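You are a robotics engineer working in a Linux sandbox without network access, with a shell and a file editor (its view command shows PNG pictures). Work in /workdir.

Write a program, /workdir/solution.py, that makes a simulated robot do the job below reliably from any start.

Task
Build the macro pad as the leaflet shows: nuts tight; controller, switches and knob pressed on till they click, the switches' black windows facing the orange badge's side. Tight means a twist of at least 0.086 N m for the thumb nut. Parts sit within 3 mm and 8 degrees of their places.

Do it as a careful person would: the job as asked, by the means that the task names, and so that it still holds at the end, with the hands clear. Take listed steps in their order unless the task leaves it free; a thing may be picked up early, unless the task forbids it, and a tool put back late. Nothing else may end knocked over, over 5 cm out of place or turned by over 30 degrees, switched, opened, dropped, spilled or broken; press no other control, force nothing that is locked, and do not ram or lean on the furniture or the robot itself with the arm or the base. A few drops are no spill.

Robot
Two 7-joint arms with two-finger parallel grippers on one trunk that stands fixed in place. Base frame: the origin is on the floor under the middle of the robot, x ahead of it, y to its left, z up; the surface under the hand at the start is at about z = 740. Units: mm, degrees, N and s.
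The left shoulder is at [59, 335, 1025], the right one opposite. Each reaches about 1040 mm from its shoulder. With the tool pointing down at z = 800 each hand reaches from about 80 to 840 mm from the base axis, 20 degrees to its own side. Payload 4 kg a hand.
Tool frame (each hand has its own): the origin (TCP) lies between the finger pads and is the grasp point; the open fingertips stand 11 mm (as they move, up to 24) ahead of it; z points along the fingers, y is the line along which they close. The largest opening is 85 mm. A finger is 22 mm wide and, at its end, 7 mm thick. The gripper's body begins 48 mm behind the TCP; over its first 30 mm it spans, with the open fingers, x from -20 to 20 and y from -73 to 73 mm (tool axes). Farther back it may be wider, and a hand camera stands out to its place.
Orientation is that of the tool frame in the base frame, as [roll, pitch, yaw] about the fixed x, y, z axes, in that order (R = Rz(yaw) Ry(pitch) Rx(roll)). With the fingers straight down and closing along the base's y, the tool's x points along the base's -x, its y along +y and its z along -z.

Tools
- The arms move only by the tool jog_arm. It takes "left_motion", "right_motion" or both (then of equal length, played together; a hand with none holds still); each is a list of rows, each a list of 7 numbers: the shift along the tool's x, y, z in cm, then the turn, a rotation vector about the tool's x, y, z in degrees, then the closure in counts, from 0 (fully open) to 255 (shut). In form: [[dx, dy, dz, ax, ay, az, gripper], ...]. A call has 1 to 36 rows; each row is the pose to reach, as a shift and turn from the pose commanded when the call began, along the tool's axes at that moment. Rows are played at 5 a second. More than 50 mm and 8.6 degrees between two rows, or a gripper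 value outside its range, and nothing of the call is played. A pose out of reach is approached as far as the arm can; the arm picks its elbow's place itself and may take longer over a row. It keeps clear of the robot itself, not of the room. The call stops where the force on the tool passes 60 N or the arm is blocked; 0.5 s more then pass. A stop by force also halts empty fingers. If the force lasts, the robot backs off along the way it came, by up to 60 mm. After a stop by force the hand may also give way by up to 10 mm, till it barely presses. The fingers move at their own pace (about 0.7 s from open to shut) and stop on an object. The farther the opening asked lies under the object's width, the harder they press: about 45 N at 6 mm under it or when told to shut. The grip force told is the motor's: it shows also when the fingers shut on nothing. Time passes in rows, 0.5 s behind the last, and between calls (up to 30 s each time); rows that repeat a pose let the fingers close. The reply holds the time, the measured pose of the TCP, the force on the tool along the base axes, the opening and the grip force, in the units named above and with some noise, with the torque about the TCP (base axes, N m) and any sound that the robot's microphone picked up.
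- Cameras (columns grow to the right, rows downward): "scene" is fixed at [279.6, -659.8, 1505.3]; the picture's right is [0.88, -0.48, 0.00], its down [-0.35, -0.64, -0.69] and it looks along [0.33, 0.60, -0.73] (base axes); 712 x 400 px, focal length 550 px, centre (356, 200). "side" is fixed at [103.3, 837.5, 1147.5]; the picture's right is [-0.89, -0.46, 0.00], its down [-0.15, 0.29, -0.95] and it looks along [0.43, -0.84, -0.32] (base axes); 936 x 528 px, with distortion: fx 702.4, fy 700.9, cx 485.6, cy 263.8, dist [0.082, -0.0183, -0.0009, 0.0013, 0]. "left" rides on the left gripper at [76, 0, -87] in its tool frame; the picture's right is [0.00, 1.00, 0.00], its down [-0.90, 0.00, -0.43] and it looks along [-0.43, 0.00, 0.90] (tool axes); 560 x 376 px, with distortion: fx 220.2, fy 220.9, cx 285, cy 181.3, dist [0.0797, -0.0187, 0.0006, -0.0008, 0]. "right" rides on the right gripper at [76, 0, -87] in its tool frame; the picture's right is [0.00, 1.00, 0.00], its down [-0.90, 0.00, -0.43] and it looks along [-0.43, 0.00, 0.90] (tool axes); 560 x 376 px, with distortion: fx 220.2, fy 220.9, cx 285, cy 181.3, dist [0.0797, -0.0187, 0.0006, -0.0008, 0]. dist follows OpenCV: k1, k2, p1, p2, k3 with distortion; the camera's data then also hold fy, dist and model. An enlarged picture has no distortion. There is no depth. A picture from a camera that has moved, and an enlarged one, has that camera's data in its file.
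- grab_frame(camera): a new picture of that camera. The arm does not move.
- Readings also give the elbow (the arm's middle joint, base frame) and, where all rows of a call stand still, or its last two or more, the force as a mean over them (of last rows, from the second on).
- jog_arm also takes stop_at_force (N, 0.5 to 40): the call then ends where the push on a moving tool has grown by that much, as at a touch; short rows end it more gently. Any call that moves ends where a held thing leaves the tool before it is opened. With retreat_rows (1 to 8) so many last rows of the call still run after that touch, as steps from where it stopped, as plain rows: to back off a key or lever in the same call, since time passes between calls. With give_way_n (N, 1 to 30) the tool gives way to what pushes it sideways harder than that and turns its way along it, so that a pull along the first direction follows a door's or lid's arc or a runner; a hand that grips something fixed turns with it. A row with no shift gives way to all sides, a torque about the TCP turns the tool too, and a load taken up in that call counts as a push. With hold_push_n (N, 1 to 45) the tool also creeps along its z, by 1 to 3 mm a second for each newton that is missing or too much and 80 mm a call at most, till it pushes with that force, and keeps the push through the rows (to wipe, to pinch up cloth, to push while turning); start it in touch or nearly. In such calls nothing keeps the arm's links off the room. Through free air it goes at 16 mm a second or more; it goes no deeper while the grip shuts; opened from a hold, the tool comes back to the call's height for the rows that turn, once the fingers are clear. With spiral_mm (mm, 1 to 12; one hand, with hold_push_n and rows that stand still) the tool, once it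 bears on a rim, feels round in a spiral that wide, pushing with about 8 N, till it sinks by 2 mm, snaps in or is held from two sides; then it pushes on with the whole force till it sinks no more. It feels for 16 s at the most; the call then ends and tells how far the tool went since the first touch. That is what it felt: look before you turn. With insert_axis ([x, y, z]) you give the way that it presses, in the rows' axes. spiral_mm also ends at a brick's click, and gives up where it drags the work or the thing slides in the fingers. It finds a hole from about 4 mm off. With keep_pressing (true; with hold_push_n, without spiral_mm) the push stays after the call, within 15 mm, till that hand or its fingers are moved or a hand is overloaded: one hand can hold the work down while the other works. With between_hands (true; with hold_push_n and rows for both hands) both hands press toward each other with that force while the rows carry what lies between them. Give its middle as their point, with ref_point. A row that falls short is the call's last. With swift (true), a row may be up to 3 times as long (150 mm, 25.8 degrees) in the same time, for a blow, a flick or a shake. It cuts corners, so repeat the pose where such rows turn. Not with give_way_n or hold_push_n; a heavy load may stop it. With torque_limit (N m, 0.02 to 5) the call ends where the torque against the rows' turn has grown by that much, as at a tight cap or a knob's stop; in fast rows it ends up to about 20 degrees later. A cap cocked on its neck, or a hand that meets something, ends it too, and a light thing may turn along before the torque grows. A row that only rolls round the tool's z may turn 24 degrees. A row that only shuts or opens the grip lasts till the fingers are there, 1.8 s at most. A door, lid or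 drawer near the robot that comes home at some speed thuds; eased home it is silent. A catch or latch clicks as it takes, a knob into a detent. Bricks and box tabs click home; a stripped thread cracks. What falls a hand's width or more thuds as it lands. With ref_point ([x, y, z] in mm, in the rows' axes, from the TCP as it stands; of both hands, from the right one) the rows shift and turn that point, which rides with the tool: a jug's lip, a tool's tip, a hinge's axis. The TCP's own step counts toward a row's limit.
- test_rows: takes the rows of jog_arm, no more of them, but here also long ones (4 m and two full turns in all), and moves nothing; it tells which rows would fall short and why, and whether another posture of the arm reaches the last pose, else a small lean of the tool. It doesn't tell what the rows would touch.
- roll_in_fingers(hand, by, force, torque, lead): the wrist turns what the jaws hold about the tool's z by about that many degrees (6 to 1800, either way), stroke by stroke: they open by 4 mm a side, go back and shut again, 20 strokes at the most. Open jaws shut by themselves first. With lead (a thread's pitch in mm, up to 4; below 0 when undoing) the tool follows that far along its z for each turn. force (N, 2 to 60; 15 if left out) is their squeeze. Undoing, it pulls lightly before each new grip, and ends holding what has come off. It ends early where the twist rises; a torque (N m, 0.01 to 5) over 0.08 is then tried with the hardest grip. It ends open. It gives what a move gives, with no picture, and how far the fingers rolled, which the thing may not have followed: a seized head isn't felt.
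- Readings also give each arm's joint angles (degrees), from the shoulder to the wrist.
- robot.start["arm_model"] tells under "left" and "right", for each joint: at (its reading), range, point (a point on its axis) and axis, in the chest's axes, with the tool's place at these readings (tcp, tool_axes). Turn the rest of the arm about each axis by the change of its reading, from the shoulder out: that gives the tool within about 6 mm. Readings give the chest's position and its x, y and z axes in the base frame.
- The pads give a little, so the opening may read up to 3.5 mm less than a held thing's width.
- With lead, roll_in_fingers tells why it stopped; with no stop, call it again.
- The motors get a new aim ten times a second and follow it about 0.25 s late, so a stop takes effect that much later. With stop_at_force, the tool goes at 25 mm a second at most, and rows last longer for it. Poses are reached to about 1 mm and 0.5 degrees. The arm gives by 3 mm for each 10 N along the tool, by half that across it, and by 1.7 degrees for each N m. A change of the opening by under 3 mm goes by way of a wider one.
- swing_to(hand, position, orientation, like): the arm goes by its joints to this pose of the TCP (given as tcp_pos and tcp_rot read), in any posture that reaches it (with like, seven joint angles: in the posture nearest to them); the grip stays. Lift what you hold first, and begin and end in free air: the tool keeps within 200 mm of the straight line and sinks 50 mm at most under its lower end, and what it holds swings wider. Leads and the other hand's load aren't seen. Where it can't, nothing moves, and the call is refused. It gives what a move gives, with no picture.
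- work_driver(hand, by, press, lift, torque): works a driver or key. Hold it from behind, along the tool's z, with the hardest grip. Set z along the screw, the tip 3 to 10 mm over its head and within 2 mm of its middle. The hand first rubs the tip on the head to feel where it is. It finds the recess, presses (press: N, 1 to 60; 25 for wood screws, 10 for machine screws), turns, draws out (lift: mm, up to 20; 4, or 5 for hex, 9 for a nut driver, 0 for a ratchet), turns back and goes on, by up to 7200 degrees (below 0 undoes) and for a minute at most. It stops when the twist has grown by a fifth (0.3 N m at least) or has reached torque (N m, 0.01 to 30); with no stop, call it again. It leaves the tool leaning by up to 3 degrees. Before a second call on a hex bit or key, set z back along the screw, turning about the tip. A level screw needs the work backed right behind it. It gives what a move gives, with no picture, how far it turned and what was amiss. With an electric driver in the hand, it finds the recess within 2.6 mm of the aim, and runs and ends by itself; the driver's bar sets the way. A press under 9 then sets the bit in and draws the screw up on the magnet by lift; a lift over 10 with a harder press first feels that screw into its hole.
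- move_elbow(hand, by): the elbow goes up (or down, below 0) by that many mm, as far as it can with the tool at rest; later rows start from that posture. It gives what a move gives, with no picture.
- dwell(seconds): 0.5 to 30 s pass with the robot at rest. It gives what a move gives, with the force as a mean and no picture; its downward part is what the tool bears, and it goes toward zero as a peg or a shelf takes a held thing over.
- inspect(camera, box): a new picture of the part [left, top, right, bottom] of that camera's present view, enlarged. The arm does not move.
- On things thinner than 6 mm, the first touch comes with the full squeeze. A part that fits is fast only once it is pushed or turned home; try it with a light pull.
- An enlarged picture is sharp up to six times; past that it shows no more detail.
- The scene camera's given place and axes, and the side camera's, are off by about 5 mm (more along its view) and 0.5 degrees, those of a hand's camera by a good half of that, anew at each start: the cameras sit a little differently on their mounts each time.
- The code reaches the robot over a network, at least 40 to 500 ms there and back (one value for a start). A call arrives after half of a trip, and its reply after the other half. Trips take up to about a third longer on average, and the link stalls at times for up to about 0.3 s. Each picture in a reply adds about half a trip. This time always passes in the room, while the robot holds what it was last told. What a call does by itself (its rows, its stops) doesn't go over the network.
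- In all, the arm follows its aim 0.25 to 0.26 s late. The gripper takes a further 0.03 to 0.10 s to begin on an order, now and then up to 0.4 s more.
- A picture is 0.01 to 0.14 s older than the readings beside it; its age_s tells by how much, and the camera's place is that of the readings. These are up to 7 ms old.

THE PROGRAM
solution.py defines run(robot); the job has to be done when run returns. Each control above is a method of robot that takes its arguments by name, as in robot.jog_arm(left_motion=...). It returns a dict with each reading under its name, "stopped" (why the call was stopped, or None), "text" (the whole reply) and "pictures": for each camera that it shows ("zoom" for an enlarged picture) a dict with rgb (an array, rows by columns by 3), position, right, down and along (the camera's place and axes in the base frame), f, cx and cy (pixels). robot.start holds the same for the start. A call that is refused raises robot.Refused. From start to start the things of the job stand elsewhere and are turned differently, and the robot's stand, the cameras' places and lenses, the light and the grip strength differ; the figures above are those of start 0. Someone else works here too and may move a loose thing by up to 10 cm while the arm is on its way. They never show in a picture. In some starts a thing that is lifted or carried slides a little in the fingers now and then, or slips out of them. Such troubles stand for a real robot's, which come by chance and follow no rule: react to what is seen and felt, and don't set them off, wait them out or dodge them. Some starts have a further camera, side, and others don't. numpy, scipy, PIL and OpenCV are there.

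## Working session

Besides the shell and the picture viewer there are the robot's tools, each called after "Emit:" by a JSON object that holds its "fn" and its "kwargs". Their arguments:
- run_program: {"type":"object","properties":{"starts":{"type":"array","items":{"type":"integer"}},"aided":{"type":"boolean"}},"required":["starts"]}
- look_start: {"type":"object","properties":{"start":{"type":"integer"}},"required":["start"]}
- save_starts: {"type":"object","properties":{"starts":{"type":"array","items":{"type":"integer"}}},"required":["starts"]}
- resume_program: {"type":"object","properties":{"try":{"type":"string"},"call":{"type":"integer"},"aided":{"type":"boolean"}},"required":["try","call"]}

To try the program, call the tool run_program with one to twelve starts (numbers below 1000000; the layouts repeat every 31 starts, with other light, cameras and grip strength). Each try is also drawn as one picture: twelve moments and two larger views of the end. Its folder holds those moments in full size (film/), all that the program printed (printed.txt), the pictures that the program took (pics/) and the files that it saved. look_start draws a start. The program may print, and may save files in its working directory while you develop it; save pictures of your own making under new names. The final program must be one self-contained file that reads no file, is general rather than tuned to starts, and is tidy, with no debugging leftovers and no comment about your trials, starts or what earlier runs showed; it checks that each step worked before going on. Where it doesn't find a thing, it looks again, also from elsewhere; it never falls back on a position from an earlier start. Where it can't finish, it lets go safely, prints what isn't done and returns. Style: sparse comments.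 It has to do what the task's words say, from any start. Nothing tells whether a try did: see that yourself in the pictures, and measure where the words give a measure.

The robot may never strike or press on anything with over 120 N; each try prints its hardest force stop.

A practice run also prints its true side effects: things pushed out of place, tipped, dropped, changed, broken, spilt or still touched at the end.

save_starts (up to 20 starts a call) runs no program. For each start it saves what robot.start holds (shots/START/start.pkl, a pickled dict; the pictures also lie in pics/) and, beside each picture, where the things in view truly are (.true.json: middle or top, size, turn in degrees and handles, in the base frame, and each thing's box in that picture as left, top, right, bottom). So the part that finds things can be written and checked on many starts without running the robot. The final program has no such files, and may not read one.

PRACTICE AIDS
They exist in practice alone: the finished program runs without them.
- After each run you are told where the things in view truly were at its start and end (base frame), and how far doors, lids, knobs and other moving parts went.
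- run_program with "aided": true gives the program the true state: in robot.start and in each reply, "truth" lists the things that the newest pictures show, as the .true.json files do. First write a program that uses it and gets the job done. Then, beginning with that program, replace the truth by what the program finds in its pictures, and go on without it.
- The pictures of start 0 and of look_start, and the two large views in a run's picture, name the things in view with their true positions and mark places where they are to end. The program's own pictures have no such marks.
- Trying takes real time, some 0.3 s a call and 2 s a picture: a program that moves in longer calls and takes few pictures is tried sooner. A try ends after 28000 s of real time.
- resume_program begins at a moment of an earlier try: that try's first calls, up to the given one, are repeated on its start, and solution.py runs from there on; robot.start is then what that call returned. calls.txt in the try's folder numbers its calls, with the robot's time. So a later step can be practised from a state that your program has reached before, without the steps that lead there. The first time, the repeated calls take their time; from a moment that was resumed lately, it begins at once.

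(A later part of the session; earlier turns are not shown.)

```bash
cd /workdir && cat src/c_parts.py
```

```text
# ---------------------------------------------------------------- the kit, in the frame of the steel base

STUDS = [(-82, 19), (-82, -19), (82, 15), (82, -15)]
STUD_TOP = 28.0
PITCH = 0.7
NUT_TWIST = 0.11
RACK = 12.0
DECK = 21.6
KEYS = [((col - 2) * 19.05, row * 9.525) for row in (1, -1) for col in range(5)]
GREEN_KEYS = [KEYS[5], KEYS[4]]
WINDOWS = [(-61, 6.8, 21.4, 36.4), (61, 0, 14.6, 14.6)]
STUD_TIPS = spots(STUDS, STUD_TOP, 1.08)
SOCKETS = spots([(-61.1 + x, 5.8 + 2.54 * (k - 5.5)) for x in (-7.62, 7.62) for k in range(12)], 25.1, 0.5, 4)

LEDS = [(*p, 1.6, *n, BY_LIGHT, 0) for x, y in KEYS for p, n in border(x, y - 5.08, 2.05, 1.2, 0.45)]

BOARD_MARKS = Flat([(x, y, z + 15, *rest) for x, y, z, *rest in LEDS] + SOCKETS)

BASE = Sheet("steel base", None, 0.0, 9.5, BY_ANY, prints=STUD_TIPS, bevel=0.6)
PLATES = [
    Sheet("bottom frame", "orange", 10.0, 5.0, BY_COLOUR, [(0, 0, 142, 40)], STUDS,
          handles=[(vec(x, 0, -1.0), 90, 21.0, 5.0) for x in (-81.5, 81.5)]),
    Sheet("circuit board", "board", 15.0, 1.6, BY_COLOUR, (), STUDS, spots(STUDS, 1.6, 4.1) + LEDS,
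          handles=[(vec(-61.1, 5.8, 3.5), 90, 17.8, 10.1)]),
    Sheet("spacer frame", None, 16.6, 3.5, BY_LIGHT, [(0, 0, 96, 39)] + WINDOWS, STUDS,
          handles=[(vec(-81.85, 5, -1.8), 90, 20.3, 3.5)]),
    Sheet("switch plate", "blue", 20.1, 1.5, BY_COLOUR, [(x, y, 14.4, 14.4) for x, y in KEYS] + WINDOWS, STUDS,
          handles=[(vec(-81.85, 5, -3.5), 90, 20.3, 1.5)]),
]

# For mounting: where the fingertips go, the turn of their closing line, the width there, the part's top, the height above
# its seat at which it hovers, and that at which a stop means a miss. For moving it about: its waist, the widths there,
# and how far from upright it will be once let go at each tilt.
Hold = namedtuple("Hold", "tips closing width top hover rim waist spans tumble")
BLOCK_TUMBLE = (0, 15, 30, 45, 80, 100, 135, 180), (0, 4, 20, 50, 36, 36, 70, 80)
SWITCH_TUMBLE = (2, 9, 18, 25, 31, 42, 66, 74, 87, 104, 114, 130, 180), (0, 35, 35, 8, 8, 55, 55, 44, 55, 36, 36, 66, 80)


def switch_shape(colour):
    """The origin is under the flange; the window is on the -y side."""
    return Shape(
        f"{colour} switch", colour, 4, Hold((0, 0, 3.0), 0, 11.3, 6.2, 9.0, 2.8, (0, 0, 0.4), (15.4, 15.4), SWITCH_TUMBLE),
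        (box(7.8, 7.8, (0, 0.8)), DARK),
        (tapered((7.3, 7.3, 0.8), (5.8, 4.9, 6.2), cut=0.6), PAINT),
        (tapered((6.95, 6.95, 0), (6.95, 6.95, -2.1), (6.1, 6.1, -5.2), cut=0.3), DARK),
        (drum((1.95, -5.2), (1.95, -7.0), (1.2, -8.25), sides=8), DARK),
        (box(2.9, (-6.5, -5.0), (1.8, 5.2)), DARK),
        (tapered((2.0, 2.0, 6.2), (2.0, 2.0, 9.8), cut=1.35), PAINT),
        recess=((0, -1, 0.44), *([(x, z / 3 - 6.9, z) for x in xs for z in (2.6, 3.5, 4.4)] for xs in ((0, -1, 1, -2, 2), (-4.4, 4.4)))))


YELLOW, GREEN = switch_shape("yellow"), switch_shape("green")
NUT = Shape(
    "thumb nut", "brass", 360, Hold((0, 0, 5.5), 0, 15.6, 10.5, 9.0, 5.0, (0, 0, 7.5), (15.6, 15.6), BLOCK_TUMBLE),
    (drum((7.9, 3.0), (7.9, 10.5)), PAINT), (drum((4.8, 0), (4.8, 3.0)), PAINT),
    dot(7.9, 10.5, FACE), dot(2.15, 10.53, PIT), dot(4.8, 0, FACE), dot(2.15, -0.03, PIT))
KNOB = Shape(
    "knob", "red", 360, Hold((0, 0, 7.0), 0, 17.7, 16.0, 12.5, 7.0, (0, 0, 9.0), (17.7, 17.7), BLOCK_TUMBLE),
    (drum((8.8, 0), (8.8, 15.3), (8.55, 16.0)), PAINT), dot(3.1, 0, PIT),
    recess=(-EZ, drum((2.9, 0), (1.5, 0)), drum((6.3, 0))))
CONTROLLER = Shape(
    "controller", None, 1, Hold((0, -6.7, 3.2), 90, 18.1, 7.8, 6.5, 2.9, (0, 0, 7.0), (18.1, 33.5), BLOCK_TUMBLE),
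    (box(9, 16.5, (6.2, 7.8)), DARK),
    *[(box((s * 6.35, s * 8.9), (-16.1, 14.3), (3.9, 6.2)), DARK) for s in (-1, 1)],
    *[(box((s * 7.2, s * 8.05), (-15.2, 13.6), (0, 3.9)), HIDDEN) for s in (-1, 1)],
    (box(4.45, (10, 17.4), (7.8, 11)), HIDDEN),
    *[(box(half, span, (7.8, 7.84)), BRIGHT) for half, span in ((2.4, (1.6, 6.4)), (2.8, (-6.3, 0.8)), (4.8, (-9.1, -6.8)), (4, (-11.6, -9.1)))])
SHAPES = [NUT, CONTROLLER, GREEN, YELLOW, KNOB]

# A place on the pad for a part, with the marks that show where exactly it is.
Slot = namedtuple("Slot", "name shape pose marks")
SLOTS = [Slot(f"thumb nut {k + 1}", NUT, Pose((*STUDS[n], DECK)), Flat(spots([STUDS[n]], STUD_TOP, 1.08))) for k, n in enumerate((0, 3, 1, 2))]
SLOTS.append(Slot("controller", CONTROLLER, Pose((-61.2, 6.7, 21.5)), Flat(SOCKETS)))
SLOTS += [Slot(f"green switch {k + 1}", GREEN, Pose((*key, DECK)), None) for k, key in enumerate(GREEN_KEYS)]
SLOTS += [Slot(f"yellow switch {k + 1}", YELLOW, Pose((*key, DECK)), None) for k, key in enumerate(key for key in KEYS if key not in GREEN_KEYS)]
SLOTS.append(Slot("knob", KNOB, Pose((61, 0, 25.2)), Flat(spots([(61, 0)], 34.8, 1.6))))
```

```bash
cd /workdir && sed -n 1,360p src/g_job.py
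```

```text
# ---------------------------------------------------------------- the stack of plates

class Stacker(Hands):
    def __init__(self, robot):
        super().__init__(robot)
        self.stack, self.mounted = [], []
        self.loose, self.berths = {}, []

    def blockers(self, plate):
        """The mounted parts, for the top plate at this pose."""
        return [(plate.raised(-PLATES[-1].seat) @ slot.pose, slot.shape.solids) for slot in self.mounted]

    def due(self):
        """The plate that goes on next."""
        return next((sheet for sheet in [BASE] + PLATES if sheet not in self.stack), None)

    def locate(self, sheet):
        """Where the chart shows a plate that is not yet on the stack."""
        if sheet not in self.loose:
            others = [self.locate(plate) for plate in PLATES] if sheet is BASE else [] if sheet is self.due() else [self.pad]
            self.loose[sheet] = self.chart.find_sheet(sheet, [pose for pose in others if pose])
        return self.loose[sheet]

    def view_along(self, arm, sheet, pose, places=(-52, 52), zoom=2.6):
        points = pose([(x, 0, sheet.thick) for x in places])
        return [self.peek(arm, point, zoom) for point in points[::1 if norm(points[0] - arm.aim.p) < norm(points[-1] - arm.aim.p) else -1]]

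    def measure(self, arm, sheet, guess):
        """The pose of a plate from a rough guess, and the pictures that showed it."""
        if guess is None:
            raise Setback(f"the {sheet.name} is not in sight")
        views = self.view_along(arm, sheet, guess)
        level = guess.level().at_height(self.table)
        lying = [guess] + [level.raised(z) for z in (0, 7, 13, 24)]
        leaning = [level.raised(12) @ Pose((0, 0, 0), turn(tilt)) for tilt in ((0, 9, 0), (0, -9, 0), (18, 0, 0), (-18, 0, 0))]
        rounds = [(lying, 0), (leaning, 0), (lying, 10), (lying, -10), (lying[:3], 20), (lying[:3], -20), (lying[:3], 38), (lying[:3], -38)]
        doubt = (9, 9, 5, 6, 6, 9)
        if sheet is BASE:
            rounds, doubt = [([level], shift) for shift in (0, 10, -10)], (9, 9, 0.3, 0.2, 0.2, 9)
        found = []
        for starts, shift in rounds:
            fits = [refine(sheet, start, views, (6, 4, 2.5, 1.5, 0.8, 0.5), (start, doubt)) for q in starts for start in [q @ Pose(EX * shift)]]
            pose = max(fits, key=lambda fit: fit[1])[0]
            found += [refine(sheet, start, views, (1.5, 0.8, 0.5), (start, doubt), self.blockers(start)) for start in (pose, flipped(pose))]
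            pose, score = max(found, key=lambda fit: fit[1])
            if score > 0.82:
                break
        note(sheet.name, pose, "scores", [round(fit[1], 2) for fit in found], "from guess", pose.p - guess.p)
        if score < 0.6:
            raise Setback(f"the {sheet.name} is not where it was seen")
        return pose, views

    def take_sheet(self, arm, sheet, pose, views, onward=lambda grip: math.inf):
        clutter = Clutter(views, pose(sheet.corners), self.table, 115)
        for other, at in self.loose.items():
            if at and other is not sheet:
                clutter.add_plate(at, other.thick)
        floor = self.table
        if self.pad:
            top = self.stack[-1].seat + self.stack[-1].thick
            clutter.add_plate(self.pad, top)
            floor += top * bool(np.abs(self.pad.inv()(pose(box(60, 0, (0,))))[:, 1]).max() < 6 and pose.p[2] > floor + top - 2)
        grip = self.choose(arm, [(0, sheet_grips(sheet, pose, floor))], clutter, onward)
        self.take(arm, sheet, pose, grip)
        self.loose.pop(sheet, None)
        if pose.tilt < 2.5 and abs(pose.p[2] - self.table - RACK) < 2 and all(norm(pose.p - berth.p) > 30 for berth in self.berths):
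            self.berths.append(pose.level().at_height(self.table + RACK))
        return grip

    def put_sheet_aside(self, arm):
        """Lays the held plate where one lay on the rack, or else on bare table."""
        sheet, now = arm.load, arm.pose @ arm.held
        near = vec(470, 0, 0) if sheet is BASE else self.pad.p + EY * 120 * arm.side
        arms = self.arms if sheet is BASE else {arm, self.handiest(self.pad.p)}
        places = []
        for by in range(-90, 91, 15):
            R = rz(now.yaw + by)
            spot, cost = self.bare_spot(near, 52 if sheet is BASE else 46, arms, span=R[:, 0] * 72)
            places.append((cost + abs(by), Pose(spot, R)))
        others = [self.locate(plate) for plate in PLATES if plate not in self.stack and plate is not sheet]
        for berth in self.berths if sheet is not BASE else ():
            if all(beyond(other, berth(box(80, 20, (0,)))).min() > 10 for other in others if other):
                places += [(abs(wrap(at.yaw - now.yaw)) / 3 + norm(at.p - arm.shoulder) / 2 - 600, at) for at in (berth, flipped(berth))]
        options = []
        for cost, at in places:
            awkward = sum(not arm.reaches(at @ Pose(EZ * 20, tool_down(way))) for way in (0, 180))
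            options.append((cost + (0, 60, 900)[awkward], at @ arm.held.inv()))
        tool = self.cheapest(arm, options, arm.opening)
        if tool is None:
            raise Setback(f"there is no room for the {sheet.name}")
        self.set_down(arm, tool, 45)
        self.loose[sheet] = tool @ arm.held
        self.chart.occupy(self.loose[sheet])

    def cover_of(self, arm, sheet, pose):
        """Another plate that lies over this one, with its pose and pictures."""
        points = pose(level_grid((0, 0), sheet.thick / 2, 4, 47, 15).reshape(-1, 3))
        for other in PLATES:
            guess = None if other is sheet or other in self.stack else self.locate(other)
            if guess and beyond(guess, points).min() < 5:
                try:
                    at, views = self.measure(arm, other, guess)
                except Setback:
                    continue
                self.loose[other] = at
                shared = points[beyond(at, points) < 1.5]
                if len(shared) and at.inv()(shared)[:, 2].mean() < other.thick / 2:
                    return other, at, views
        return None

    def uncover(self, sheet, *also):
        """Measures a loose plate, after moving aside any that lies over it."""
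        for _ in PLATES:
            guess = self.locate(sheet)
            arm = self.handiest(guess.p, *also) if guess else None
            pose, views = self.measure(arm, sheet, guess)
            self.loose[sheet] = pose
            cover = self.cover_of(arm, sheet, pose)
            if not cover:
                return arm, pose, views
            self.take_sheet(arm, *cover)
            self.put_sheet_aside(arm)
        raise Setback(f"the {sheet.name} stays covered")

    def place_base(self):
        """Finds the base, and brings it nearer if either hand could not work on it."""
        for _ in range(3):
            arm = self.handiest(self.locate(BASE).p) if self.locate(BASE) else None
            pose, views = self.measure(arm, BASE, self.locate(BASE))
            ends = pose([(-70, 0, 0), (70, 0, 0)])
            if all(norm((end - hand.shoulder)[:2]) < 706 for end in ends for hand in self.arms) and ends[:, 0].min() > 315:
                self.follow_pad(views, pose)
                self.stack.append(BASE)
                del self.loose[BASE]
                return
            self.take_sheet(arm, BASE, pose, views)
            self.put_sheet_aside(arm)
        raise Setback("the base is still out of reach")

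    def follow_pad(self, views, pose):
        """Takes the pad's pose from that of its top plate and from the studs' tips."""
        pad = pose.level().at_height(self.table)
        if not self.mounted:
            pad = refine(Flat(STUD_TIPS), pad, views, (0.9, 0.6), (pad, (0.4, 0.4, 0.05, 0.02, 0.02, 0.3)))[0].level()
        self.pad = pad.at_height(self.table)

    def find_pad(self):
        """Measures the pad anew, and returns pictures of all of it."""
        top = self.stack[-1]
        for again in (False, True):
            arm, guess = self.handiest(self.pad.p), self.pad.raised(top.seat)
            views = self.view_along(arm, top, guess, (-68, 0, 68), 2.3)
            pose, score = refine(top, guess, views, (3, 2, 1.2, 0.7, 0.5), (guess, (3, 3, 0.2, 0.1, 0.1, 2)), self.blockers(guess))
            note("pad", guess.inv() @ pose, score)
            if score > 0.55 or again:
                self.follow_pad(views, pose)
                return views
            cover = self.due() and self.locate(self.due())
            if cover and norm((cover.p - self.pad.p)[:2]) < 70:
                return views
            found = self.chart.find_sheet(top) or guess
            self.pad = self.measure(self.handiest(found.p), top, found)[0].level().at_height(self.table)

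    def beside_pad(self, arm, tool):
        options = [self.over(tool).moved(self.pad.R[:, 1] * y) for y in (-78, 78)]
        return self.cheapest(arm, [(self.effort(arm, q) - min(self.chart.room[self.chart.cell(q.p)], 40) / 20, q) for q in options], arm.opening)

    def check_held_plate(self, arm):
        """Corrects the held plate's pose by a picture, and makes sure that the pad is still beside it."""
        sheet, guess, camera = arm.load, arm.pose @ arm.held, View(arm.lens, arm)
        end = min((1, -1), key=lambda end: norm(guess(EX * 92 * end) - camera.pos) + 1000 * (camera.margin(camera.project(guess(EX * 92 * end))) < 8))
        view = arm.look(guess(EX * 62 * end), 1.4)
        fits = []
        for x, pitch in ((0, 0), (0, 6), (0, -6), (5, 0), (-5, 0), (0, 14), (0, -14)):
            start = guess @ Pose((x, 0, 0), turn([0, pitch, 0]))
            fits.append(refine(sheet, start, [view], (3, 2, 1.2, 0.7, 0.5), (start, (4, 1, 2, 1, 4, 1.5))))
            if fits[-1][1] > 0.9:
                break
        pose, score = max(fits, key=lambda fit: fit[1])
        top, below = self.stack[-1], self.pad.raised(self.stack[-1].seat)
        seen, clear = refine(top, below, [view], (3, 1.5, 0.8), (below, (3, 3, 0.2, 0.1, 0.1, 2)), [(pose, sheet.solids)])
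        note("held", guess.inv() @ pose, score, len(fits), "pad", below.inv() @ seen, clear, "view", view.n)
        if score < 0.6:
            return False
        arm.held = arm.pose.inv() @ pose
        if clear < 0.4 or norm(seen.p - below.p) > 3:
            raise Setback("the pad is not where it was")
        return True

    def lower_plate(self, arm, sheet):
        """Brings the held plate onto the studs and tells whether it went on."""
        for _ in range(3):
            seat = self.pad.raised(sheet.seat)
            stage = self.beside_pad(arm, seat @ arm.held.inv())
            if stage is None:
                return False
            self.travel(arm, stage, rest=2)
            if not self.check_held_plate(arm):
                return False
            tool = seat @ arm.held.inv()
            if not self.allows(arm, tool, arm.opening):
                return False
            hover = tool.raised(STUD_TOP + 3 - sheet.seat)
            self.travel(arm, hover.raised(8))
            arm.move(hover, step=4)
            self.align(arm, hover)
            met = arm.feel(tool.raised(2.5), 4, 2.5)
            note("lowered", met, seat.inv() @ arm.pose @ arm.held)
            if (arm.pose @ arm.held).p[2] - self.table < STUD_TOP - 3:
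                self.let_go(arm)
                return True
            arm.move(hover.raised(6), step=5)
        raise Setback(f"the {sheet.name} did not go onto the studs")

    @staticmethod
    def align(arm, goal):
        """Nudges the tool until the holes at both ends of its plate are over the studs."""
        for _ in range(5):
            off, spin = (goal.p - arm.pose.p) * vec(1, 1, 0), rotvec(goal.R @ arm.pose.R.T)
            if norm(off) + abs(spin[2]) * 1.43 <= 0.55:
                return
            arm.play([Pose(arm.aim.p + 0.7 * off, turn(0.7 * spin) @ arm.aim.R)] * 2)

    def press_at(self, arm, point, force):
        """Presses down with shut fingers; returns how far above the point they stopped."""
        tool = self.cheapest(arm, [(self.effort(arm, q), q) for way in (90, -90)
                                   for q in [Pose(point + EZ * tip_ahead(0), tool_down(self.pad.yaw + way))]], 0)
        if tool is None:
            raise Setback("the place to press is out of reach")
        self.travel(arm, tool.raised(22), grip=0)
        arm.move(tool.raised(8), step=5)
        arm.feel(tool.raised(-10), force, 2.5)
        height = arm.pose.p[2] - tool.p[2]
        arm.move(Pose(arm.aim.p, tool.R).at_height(tool.p[2] + 20))
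        return height

    def seat_plate(self, arm, sheet):
        """Tells whether the plate lies flat on the stack, if need be after a light press on its high end."""
        seat = self.pad.raised(sheet.seat)
        for _ in range(3):
            views = self.view_along(arm, sheet, seat)
            starts = [seat @ Pose((0, 0, z), turn([0, pitch, 0])) for z, pitch in ((0, 0), (4, 0), (4, 3), (4, -3))]
            pose, score = max((refine(sheet, start, views, (2, 1.2, 0.7, 0.5), (start, (2, 2, 3, 3, 3, 2))) for start in starts), key=lambda fit: fit[1])
            ends = np.array([(-80, 0, sheet.thick), (80, 0, sheet.thick)])
            off = pose(ends) - seat(ends)
            note("laid", seat.inv() @ pose, score, "ends", off[:, 2])
            if score < 0.6 or np.abs(off[:, :2]).max() > 2.5 or off[:, 2].min() < -2.5:
                break
            if off[:, 2].max() < 1.6:
                self.stack.append(sheet)
                self.loose.pop(sheet, None)
                self.follow_pad(views, pose)
                return True
            self.press_at(arm, pose(ends)[off[:, 2].argmax()], 6)
        return False

    def lay_plate(self, sheet):
        for _ in range(4):
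            arm, pose, views = self.uncover(sheet, self.pad.p)
            if norm((pose.p - self.pad.p)[:2]) < 3 and abs(wrap(pose.yaw - self.pad.yaw)) < 3 and self.seat_plate(arm, sheet):
                return

            def onward(grip):
                tool = self.pad.raised(sheet.seat) @ pose.inv() @ grip.tool
                return self.effort(arm, tool, grip.tool) if self.allows(arm, tool, grip.width) and self.beside_pad(arm, tool) else math.inf

            if not (self.take_sheet(arm, sheet, pose, views, onward).final and self.lower_plate(arm, sheet)):
                self.put_sheet_aside(arm)
            elif self.seat_plate(arm, sheet):
                return
            else:
                break
        raise Setback(f"the {sheet.name} does not lie flat on the stack")

    def board_offset(self):
        """How far the circuit board lies off under the outermost cut-outs of the switch plate."""
        views = self.find_pad()
        top = self.pad.raised(PLATES[-1].seat)
        top = refine(PLATES[-1], top, views, (1.5, 0.8, 0.5), (top, (2, 2, 0.1, 0.1, 0.1, 1)))[0].level().at_height(self.table)
        starts = [top @ Pose((x, y, 0)) for x, y in product((0, -0.9, 0.9), repeat=2)]
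        board, score = max((refine(BOARD_MARKS, q, views, (0.8, 0.5), (q, (1, 1, 0.05, 0.02, 0.02, 0.5))) for q in starts), key=lambda fit: fit[1])
        note("board", top.inv() @ board, score, "studs", top.inv() @ self.pad)
        ends = np.array([(-45, 0, 0), (45, 0, 0)])
        return (top.inv() @ board)(ends) - ends

    def reach_beside(self, places, tips, opening):
        """Lowers the fingers at the first of these places round the pad that is free; returns the arm, or None."""
        for place in places:
            point = self.pad(place) + EZ * (tips + tip_ahead(opening))
            arm = self.handiest(point)
            tool = self.cheapest(arm, [(self.effort(arm, q), q) for way in (0, 180) for q in [Pose(point, tool_down(self.pad.yaw + way))]], opening)
            if tool:
                self.travel(arm, tool.at_height(tool.p[2] - tips + 30), opening, rest=1)
                if not arm.feel(tool, 3.5, 4):
                    return arm
                arm.move(arm.aim.raised(20))
        return None

    def push_plates(self, ends):
        """Pushes the plates lengthwise until they all bear on the studs."""
        arm = self.reach_beside([(end * (HALF_LENGTH + 16), 0, 0) for end in ends], 11.5, 0)
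        if arm:
            start = arm.aim
            way = self.pad.R[:, 0] * np.sign((self.pad.p - start.p) @ self.pad.R[:, 0])
            met = arm.feel(start.moved(way * 8), 3, 1)
            note("pushed", met, self.pad.inv()(arm.pose.p), arm.force)
            arm.move(start, start.raised(20))

    def pinch_plates(self, end):
        """Brings the long edges of the plates flush with the base's near one end."""
        arm = self.reach_beside([(end * x, 0, 0) for x in (55, 30, 75)], 4, 2 * HALF_WIDTH + SPARE_OPENING)
        if arm:
            arm.set_grip(2 * HALF_WIDTH - 4, 3)
            note("pinched", arm.opening, arm.read("grip_force"), arm.force)
            self.let_go(arm)

    def square_stack(self):
        """Lines the circuit board up with the switch plate, without which no switch would stay in."""
        off = self.board_offset()
        for first in (1, -1, 1):
            if np.abs(off).max() < 0.35:
                return
            for end, across in zip((-1, 1), off[:, 1]):
                if abs(across) > 0.2:
                    self.pinch_plates(end)
            if abs(off[0, 0]) > 0.2:
                self.push_plates((first, -first))
            off = self.board_offset()
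        if np.abs(off).max() > 0.8:
            raise Setback("the circuit board lies off under the switch plate")


# ---------------------------------------------------------------- the small parts

class Builder(Stacker):
    def __init__(self, robot):
        super().__init__(robot)
        self.doubted, self.wanted = [], None

    def examine(self, arm, sighting, wanted, visits):
        """Looks closely at a sighting: the merit, shape and pose of what lies there, and the picture from above."""
        point, odds = sighting.point, sighting.odds
        above = self.peek(arm, point, 3.2, turned=90 * bool(visits))
        seen = min(spot_things(above, point[2] - 10), key=lambda s: norm(s.point - point), default=None)
        if seen and norm(seen.point - point) < sighting.leeway:
            point, odds = seen.point, seen.odds
        aslant = self.peek(arm, point, 3.6, unlike=above)
        for view in (above, aslant) if beyond(self.pad, point) < 30 else ():
            view.cache["built"] = compare_with_built(view, self.pad, self.mounted)[1].astype(np.uint8)
        rivals = sorted((shape for shape in odds if shape is not wanted and odds[shape] > 0.2), key=lambda shape: -odds[shape])
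        ranked = identify([wanted] + rivals[:2], point, [above, aslant], self.table)
        note("examined", point, [(round(m, 2), s.name) for m, s, _ in ranked], ranked[0][2], "views", above.n)
        score, shape, pose = max(ranked, key=lambda rank: rank[0] + 0.03 * (rank[1] is wanted))
        if pose.tilt < (5 if shape is CONTROLLER else 9):
            pose = Pose(pose(shape.middle) - pose.level().R @ shape.middle, pose.level().R)
        gap, sight = pose(shape.corners)[:, 2].min() - self.table, pose.p - above.pos
        return score, shape, pose.moved(-gap * sight / sight[2]) if gap < 1.5 else pose, above
```

```bash
cd /workdir && sed -n 360,700p src/g_job.py
```

```text
    def find_part(self, slot):
        wanted, place = slot.shape, (self.pad @ slot.pose).p

        def promise(sighting):
            return sighting.odds.get(wanted, 0) * (1 - norm(sighting.point - place) / 3000)

        while True:
            sighting = max(self.chart.sightings, key=promise, default=None)
            if sighting is None or promise(sighting) < 0.03:
                raise Setback(f"no {wanted.name} is in sight")
            arm = self.handiest(sighting.point, place)
            visits = sum(norm(point - sighting.point) < 15 for point in self.doubted)
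            self.doubted.append(sighting.point)
            odds, sighting.odds[wanted] = sighting.odds[wanted], 0
            score, shape, pose, above = self.examine(arm, sighting, wanted, visits)
            if any(norm((self.pad @ done.pose).p - pose.p) < 3 for done in self.mounted):
                sighting.odds = {}
            elif score < max(0.78 - 0.06 * visits, 0.62):
                sighting.odds[wanted] = min(odds, 1) * 0.5 * ramp(score, 0.45, 0.8) * (shape is wanted)
            elif shape is wanted:
                self.doubted.pop()
                self.chart.sightings.remove(sighting)
                return arm, pose, above
            else:
                sighting.odds = {shape: 1.0}

    def mounting_turn(self, arm, slot, held):
        """The tool's orientation in which the held part goes into its slot."""
        target = self.pad @ slot.pose
        if slot.shape is NUT:
            return tool_down(bearing(target.p - arm.shoulder) + arm.side * 150)
        if slot.shape is KNOB:
            ways = [Pose(target.p + EZ * 30, tool_down(target.yaw + way)) for way in (0, 180)]
            return min(ways, key=lambda tool: abs(arm.twist(tool) - 140)).R
        return target.R @ held.R.T.round()

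    def stage(self, arm, R, point):
        """A pose from which the camera sees the point from above and the held part against bare table."""
        options = []
        for x, y in product((76, 56, 36, 10, -15), (0, 20, -20, 38, -38, 56, -56)):
            pose = self.over(Pose(point - R @ vec(x, y, 0), R))
            behind = pose((-40, 0, 88))
            crowd = max(18 - beyond(self.pad, behind), 0) + max(16 - self.chart.room[self.chart.cell(behind)], 0) / 10
            options.append((math.hypot(76 - x, y) / 25 + crowd + norm(pose.p - arm.aim.p) / 80, pose))
        return self.cheapest(arm, options, 20)

    def check_held(self, arm):
        """Corrects the held part's pose by a picture, and tells whether it still sits as it was taken."""
        shape, guess = arm.load, arm.pose @ arm.held
        view = arm.look(guess(shape.middle), 4.5)
        pose, score = refine(shape, guess, [view], (2.5, 1.5, 1.0, 0.6, 0.4), (guess, (1.5, 1.5, 0.3, 3, 3, 0.1 if shape.round else 2)))
        held = arm.pose.inv() @ pose
        shift, tilt = held(shape.hold.tips) - arm.held(shape.hold.tips), angle(held.R[:, 2], -EZ)
        note("held", shift, "tilt", tilt, "score", score, "agree", agreement(shape, pose, view), "view", view.n)
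        arm.held = held
        return arm.holds() and norm(shift) < 1.6 and tilt < 7 and score > 0.3

    def find_slot(self, arm, slot):
        view = arm.look((self.pad @ slot.pose).p, 2.8)
        top = self.pad.raised(PLATES[-1].seat)
        pose, score = refine(PLATES[-1], top, [view], (2.5, 1.5, 0.8, 0.5), (top, (2, 2, 0.1, 0.1, 0.1, 1)), self.blockers(top))
        note("slot", slot.name, top.inv() @ pose, score, "view", view.n)
        if score < 0.3:
            raise Setback("the pad is not where it was")
        self.pad = pad = pose.level().at_height(self.table)
        if slot.marks:
            pad, score = refine(slot.marks, pad, [view], (0.8, 0.5), (pad, (0.4, 0.4, 0.05, 0.02, 0.02, 0.02)))
            note("marks", self.pad.inv()(pad.p), score)
        return pad @ slot.pose

    def mount(self, arm, slot):
        """Makes the held part fast in its slot. Returns False if it has to be gripped anew first."""
        hold = slot.shape.hold
        for _ in range(3):
            stage = self.stage(arm, self.mounting_turn(arm, slot, arm.held), (self.pad @ slot.pose).p)
            if stage is None:
                return False
            self.travel(arm, stage, rest=2)
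            if not self.check_held(arm):
                return False
            target = self.find_slot(arm, slot)
            R = self.mounting_turn(arm, slot, arm.held)
            tool = Pose(target.p - R @ arm.held.p, R)
            self.travel(arm, tool.raised(hold.hover + 7))
            for _ in range(2):
                arm.move(tool.raised(hold.hover), step=3.5)
                arm.settle(tool)
                if (self.screw_on if slot.shape is NUT else self.press_on)(arm, slot, tool):
                    return True
                arm.move(arm.aim.raised(3), step=3)
        raise Setback(f"the {slot.name} did not go into its place")

    def press_on(self, arm, slot, tool):
        hold, clicks = slot.shape.hold, self.link.clicks
        for force in (8, 16, 28):
            arm.feel(tool.raised(-8), force, 2)
            note("pressed", force, tool.inv()(arm.pose.p) * vec(1, 1, -1), arm.force)
            height = arm.pose.p[2] - tool.p[2]
            if self.link.clicks > clicks or height > hold.rim:
                break
        if self.link.clicks == clicks and height > 2.5:
            return False
        facing = [done for done in self.mounted if abs(done.pose.p[0] - slot.pose.p[0]) < 1 and done.shape is not NUT]
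        for other in facing:
            arm.play([arm.aim.moved(0.9 * unit(self.pad.R @ (slot.pose.p - other.pose.p)))])
        self.let_go(arm, 3.2)
        for loose in [slot] + facing:
            if self.link.clicks <= clicks and not self.press_home(arm, loose) and loose is slot:
                raise Setback(f"the {slot.name} did not click home")
        return True

    def press_home(self, arm, slot):
        """Presses on a part in its slot with the fingertips and tells whether it is home."""
        hold, clicks = slot.shape.hold, self.link.clicks
        height = self.press_at(arm, (self.pad @ slot.pose)((0, hold.tips[1] / 2, hold.top)), 25)
        note("pressed with the fingertips", float(height), self.link.clicks - clicks)
        return self.link.clicks > clicks or abs(height) < 1

    def screw_on(self, arm, slot, tool):
        for force in (3, 8):
            met = arm.feel(tool.raised(0.5), force, 1.5)
            note("nut at", force, met, tool.inv()(arm.pose.p) * vec(1, 1, -1))
            if met and arm.pose.p[2] - tool.p[2] < NUT.hold.rim:
                self.tighten(arm, slot)
                return True
        return False

    def tighten(self, arm, slot):
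        """Spins the nut down in quick strokes, tightens it slowly with the hardest grip, and feels where its top is.

        The open fingers turn back above the nut, clear of its neighbour and of the knob's shaft."""
        arm.load, middle, tight, stalls = None, arm.aim, False, 0
        arm.set_grip(0)
        firm, apart = max(NUT.hold.width - 260 / max(arm.read("grip_force"), 10), 0), NUT.hold.width + 5.5
        stroke = [(roll, 0, firm) for roll in (*range(0, 145, 24), 144)] + [(144, 0, apart)]
        stroke += [(roll, 10, apart) for roll in (*range(144, -145, -24), -144)] + [(-144, -0.8 * PITCH, apart)] * 2
        stroke += [(roll, -0.8 * PITCH, firm) for roll in range(-144, 1, 24)]

        def turn_back():
            arm.set_grip(apart)
            arm.move(arm.aim.raised(10), middle.raised(10), middle)

        for _ in range(14):
            poses = [Pose(middle.p + EZ * lift, middle.R @ rz(roll)) for roll, lift, _ in stroke]
            reply = arm.play(poses, [opening for _, _, opening in stroke], torque_limit=0.06)
            note("stroke", arm.pose.p, arm.force, arm.opening, arm.read("grip_force"), round(rotvec(middle.R.T @ arm.pose.R)[2]), reply["stopped"])
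            middle = middle.at_height(max(min(arm.aim.p[2], middle.p[2]), self.table + DECK + NUT.hold.tips[2] + tip_ahead(0) - 0.5))
            stalls = stalls + 1 if reply["twisted"] else 0
            if reply["stopped"] or reply["short"]:
                turn_back()
                arm.set_grip(0)
                reply = arm.play([middle @ Pose((0, 0, 0), rz(roll)) for roll in range(2, 61, 2)], torque_limit=NUT_TWIST)
                note("tightened", arm.read("grip_force"), arm.pose.p, arm.force, arm.opening, round(rotvec(middle.R.T @ arm.pose.R)[2]), reply["stopped"])
                tight = reply["twisted"] or stalls > 3
                if tight:
                    arm.play([arm.aim @ Pose((0, 0, 0), rz(roll)) for roll in (2, 4, 6, 8, 8, 8)])
                    note("twist", arm.read("ft_torque")[2], extra(self.link.last))
                    break
                turn_back()
            elif arm.opening < NUT.hold.width - 2:
                break
        arm.set_grip(apart)
        arm.move(arm.aim.raised(25))
        height = self.press_at(arm, (self.pad @ slot.pose)((0, 0, NUT.hold.top)), 3)
        note("nut top", float(height))
        if not tight or abs(height) > 1.2:
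            raise Setback(f"the {slot.name} did not come tight")

    def finish_in_place(self, arm, slot, pose):
        """Tells whether a part that already sits in its slot could be made fast there."""
        shape, off = slot.shape, (self.pad @ slot.pose).inv() @ pose
        if norm(off.p[:2]) > 2 or off.tilt > 10 or off.p[2] > shape.hold.hover + 1.5 or (abs(off.yaw) > 8 and not shape.round):
            return False
        if shape is not NUT:
            return self.press_home(arm, slot)
        tool = Pose(pose(NUT.hold.tips) + EZ * tip_ahead(0), self.mounting_turn(arm, slot, None))
        self.travel(arm, tool.raised(20), NUT.hold.width + 6)
        if arm.feel(tool, 3.5):
            return False
        self.tighten(arm, slot)
        return True

    @staticmethod
    def awkwardness(arm, shape, pose):
        """What it costs that the arm lacks good ways to take a part that lies so."""
        if pose.tilt > 50:
            ways = [Pose(pose.p + EZ * 20, tool_down(bearing(pose.R[:, 2]) + way, lean)) for way, lean in ((180, 32), (0, -45))]
            return 20 * (not arm.reaches(ways[0])) + 3 * (not arm.reaches(ways[1]))
        return 0 if shape.round else 3 * sum(not arm.reaches(grip.tool) for grip in final_grips(shape, pose.level(), 0))

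    def put_part_aside(self, arm, arms):
        """Sets the held part down on bare table, as upright as the wrist can."""
        shape, held = arm.load, arm.held
        avoid = [(s.point, 48) for s in self.chart.sightings] + [(self.pad((x, 0, 0)), 100) for x in (-60, 0, 60)]
        spot = self.bare_spot((arm.aim.p + self.pad.p) / 2, 45, arms, avoid)[0]
        options = []
        for yaw, (lean, cost) in product(range(0, 360, 15), zip(LEANS, release_costs(shape, held))):
            R = tool_down(yaw, lean)
            tool = Pose(spot - R @ held(shape.middle), R)
            tool = tool.raised(self.table - (tool @ held)(shape.corners)[:, 2].min())
            options.append((self.effort(arm, tool) + self.awkwardness(arm, shape, tool @ held) + cost, tool))
        tool = self.cheapest(arm, options, arm.opening + SPARE_OPENING)
        if tool is None:
            raise Setback(f"there is no room for the {shape.name}")
        self.set_down(arm, tool, 16)
        self.chart.sightings.append(Sighting(spot + EZ * 10, {shape: 2.0}, 0, 35))

    def fit_part(self, slot):
        self.wanted = shape = slot.shape
        for _ in range(7):
            arm, pose, above = self.find_part(slot)
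            if self.finish_in_place(arm, slot, pose):
                self.mounted.append(slot)
                return
            clutter = Clutter([above], pose(shape.corners), self.table, 45)
            clutter.add_plate(self.pad, DECK)
            floor = max(pose(shape.corners)[:, 2].min(), self.table + DECK * bool(beyond(self.pad, pose(shape.middle)) < 0))
            place = (self.pad @ slot.pose).p

            def onward(grip):
                held = grip.tool.inv() @ pose
                R = self.mounting_turn(arm, slot, held)
                tool = Pose(place - R @ held.p, R)
                return self.effort(arm, tool, grip.tool) if arm.reaches(tool, 3) and arm.reaches(self.over(tool)) and self.stage(arm, R, place) else math.inf

            kinds = (0, final_grips), (25, moving_grips), (90, rough_grips)
            grip = self.choose(arm, [(least, kind(shape, pose, floor)) for least, kind in kinds], clutter, onward)
            self.take(arm, shape, pose, grip)
            if grip.final and self.mount(arm, slot):
                self.mounted.append(slot)
                return
            self.put_part_aside(arm, {arm, self.handiest(place)})
        raise Setback(f"the {slot.name} did not go into its place")

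    def take_stock(self):
        """Surveys the table and the pad afresh."""
        self.survey()
        self.loose = {}
        if self.pad is None:
            return
        views = self.find_pad()
        self.chart.sightings = [s for s in self.chart.sightings if beyond(self.pad, s.point) > 7 and abs(s.point[1]) < 490]
        if self.wanted:
            strays = sorted((stray for view in views for stray in spot_strays(view, self.pad, self.mounted)), key=lambda stray: -stray[0])
            close = [Sighting(point, {self.wanted: area / 60}, 0, 0) for area, point in strays if beyond(self.pad, point) < 4]
            close += [seen for view in views for seen in spot_things(view, self.table) if 4 < beyond(self.pad, seen.point) < 20]
            close = [seen for k, seen in enumerate(close) if all(norm((seen.point - other.point)[:2]) > 11 for other in close[:k])]
            for seen in close:
                note("stray", self.pad.inv()(seen.point), {shape.name: round(odds, 2) for shape, odds in seen.odds.items()})
                self.chart.forget(seen.point)
            self.chart.sightings += close

    def check_work(self):
        """Looks the pad over and presses on any part that looks wrong, or on all if clicks are missing."""
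        views = self.find_pad()
        wrong = [self.pad.inv()(point) for view in views for _, point in spot_strays(view, self.pad, self.mounted)]
        note("check", wrong, "clicks", self.link.clicks)
        snapped = [slot for slot in SLOTS if slot.shape is not NUT]
        for slot in snapped:
            if slot not in self.mounted:
                self.fit_part(slot)
            elif self.link.clicks < len(snapped) or any(norm((point - slot.pose.p)[:2]) < 8 for point in wrong):
                if not self.press_home(self.handiest(self.pad.p), slot):
                    self.mounted.remove(slot)
                    self.wanted = slot.shape
                    raise Setback(f"the {slot.name} is not home")

    def free_hands(self):
        """Puts down whatever is held: in a good place if it can, or else where the hand is."""
        for arm in self.arms:
            arm.resync()
            if arm.load and arm.holds():
                try:
                    self.put_part_aside(arm, [arm]) if arm.load in SHAPES else self.put_sheet_aside(arm)
                except Setback:
                    if arm.holds():
                        arm.feel(arm.aim.at_height(self.table), 2.5, 4.5)
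                        self.let_go(arm)
            arm.load = None

    def steps(self):
        yield "survey of the table", self.survey
        for arm in self.arms:
            yield f"calibration of the {arm.name} camera", partial(self.calibrate, arm)
        yield BASE.name, self.place_base
        for sheet in PLATES:
            yield sheet.name, partial(self.lay_plate, sheet)
        yield "squaring of the stack", self.square_stack
        yield "survey of the small parts", self.take_stock
        for slot in SLOTS:
            yield slot.name, partial(self.fit_part, slot)
        yield "final check", self.check_work

    def persist(self, name, step):
        for attempt in range(8):
            try:
                if attempt:
                    self.free_hands()
                    self.take_stock()
                step()
                return True
            except Exception as trouble:
                print(f"{name}: {trouble}")
                note("TROUBLE", trouble_text(trouble))
        return False

    def build(self, first=0):
        """Does the steps in their order and returns the names of those that are not done."""
        steps = list(self.steps())
        for k, (name, step) in list(enumerate(steps))[first:]:
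            note("STEP", k, name, checkpoint(self, k))
            if not self.persist(name, step):
                return [name for name, _ in steps[k:]]
        return []

    def finish(self):
        for action in (self.free_hands, *(partial(self.park, arm) for arm in self.arms)):
            for _ in range(3):
                try:
                    action()
                    break
                except Setback as trouble:
                    print(f"While clearing the hands: {trouble}")


def run(robot):
    builder = Builder(robot)
    left = builder.build()
    builder.finish()
    print("Not done: " + ", ".join(left) if left else "The macro pad is built.")
```

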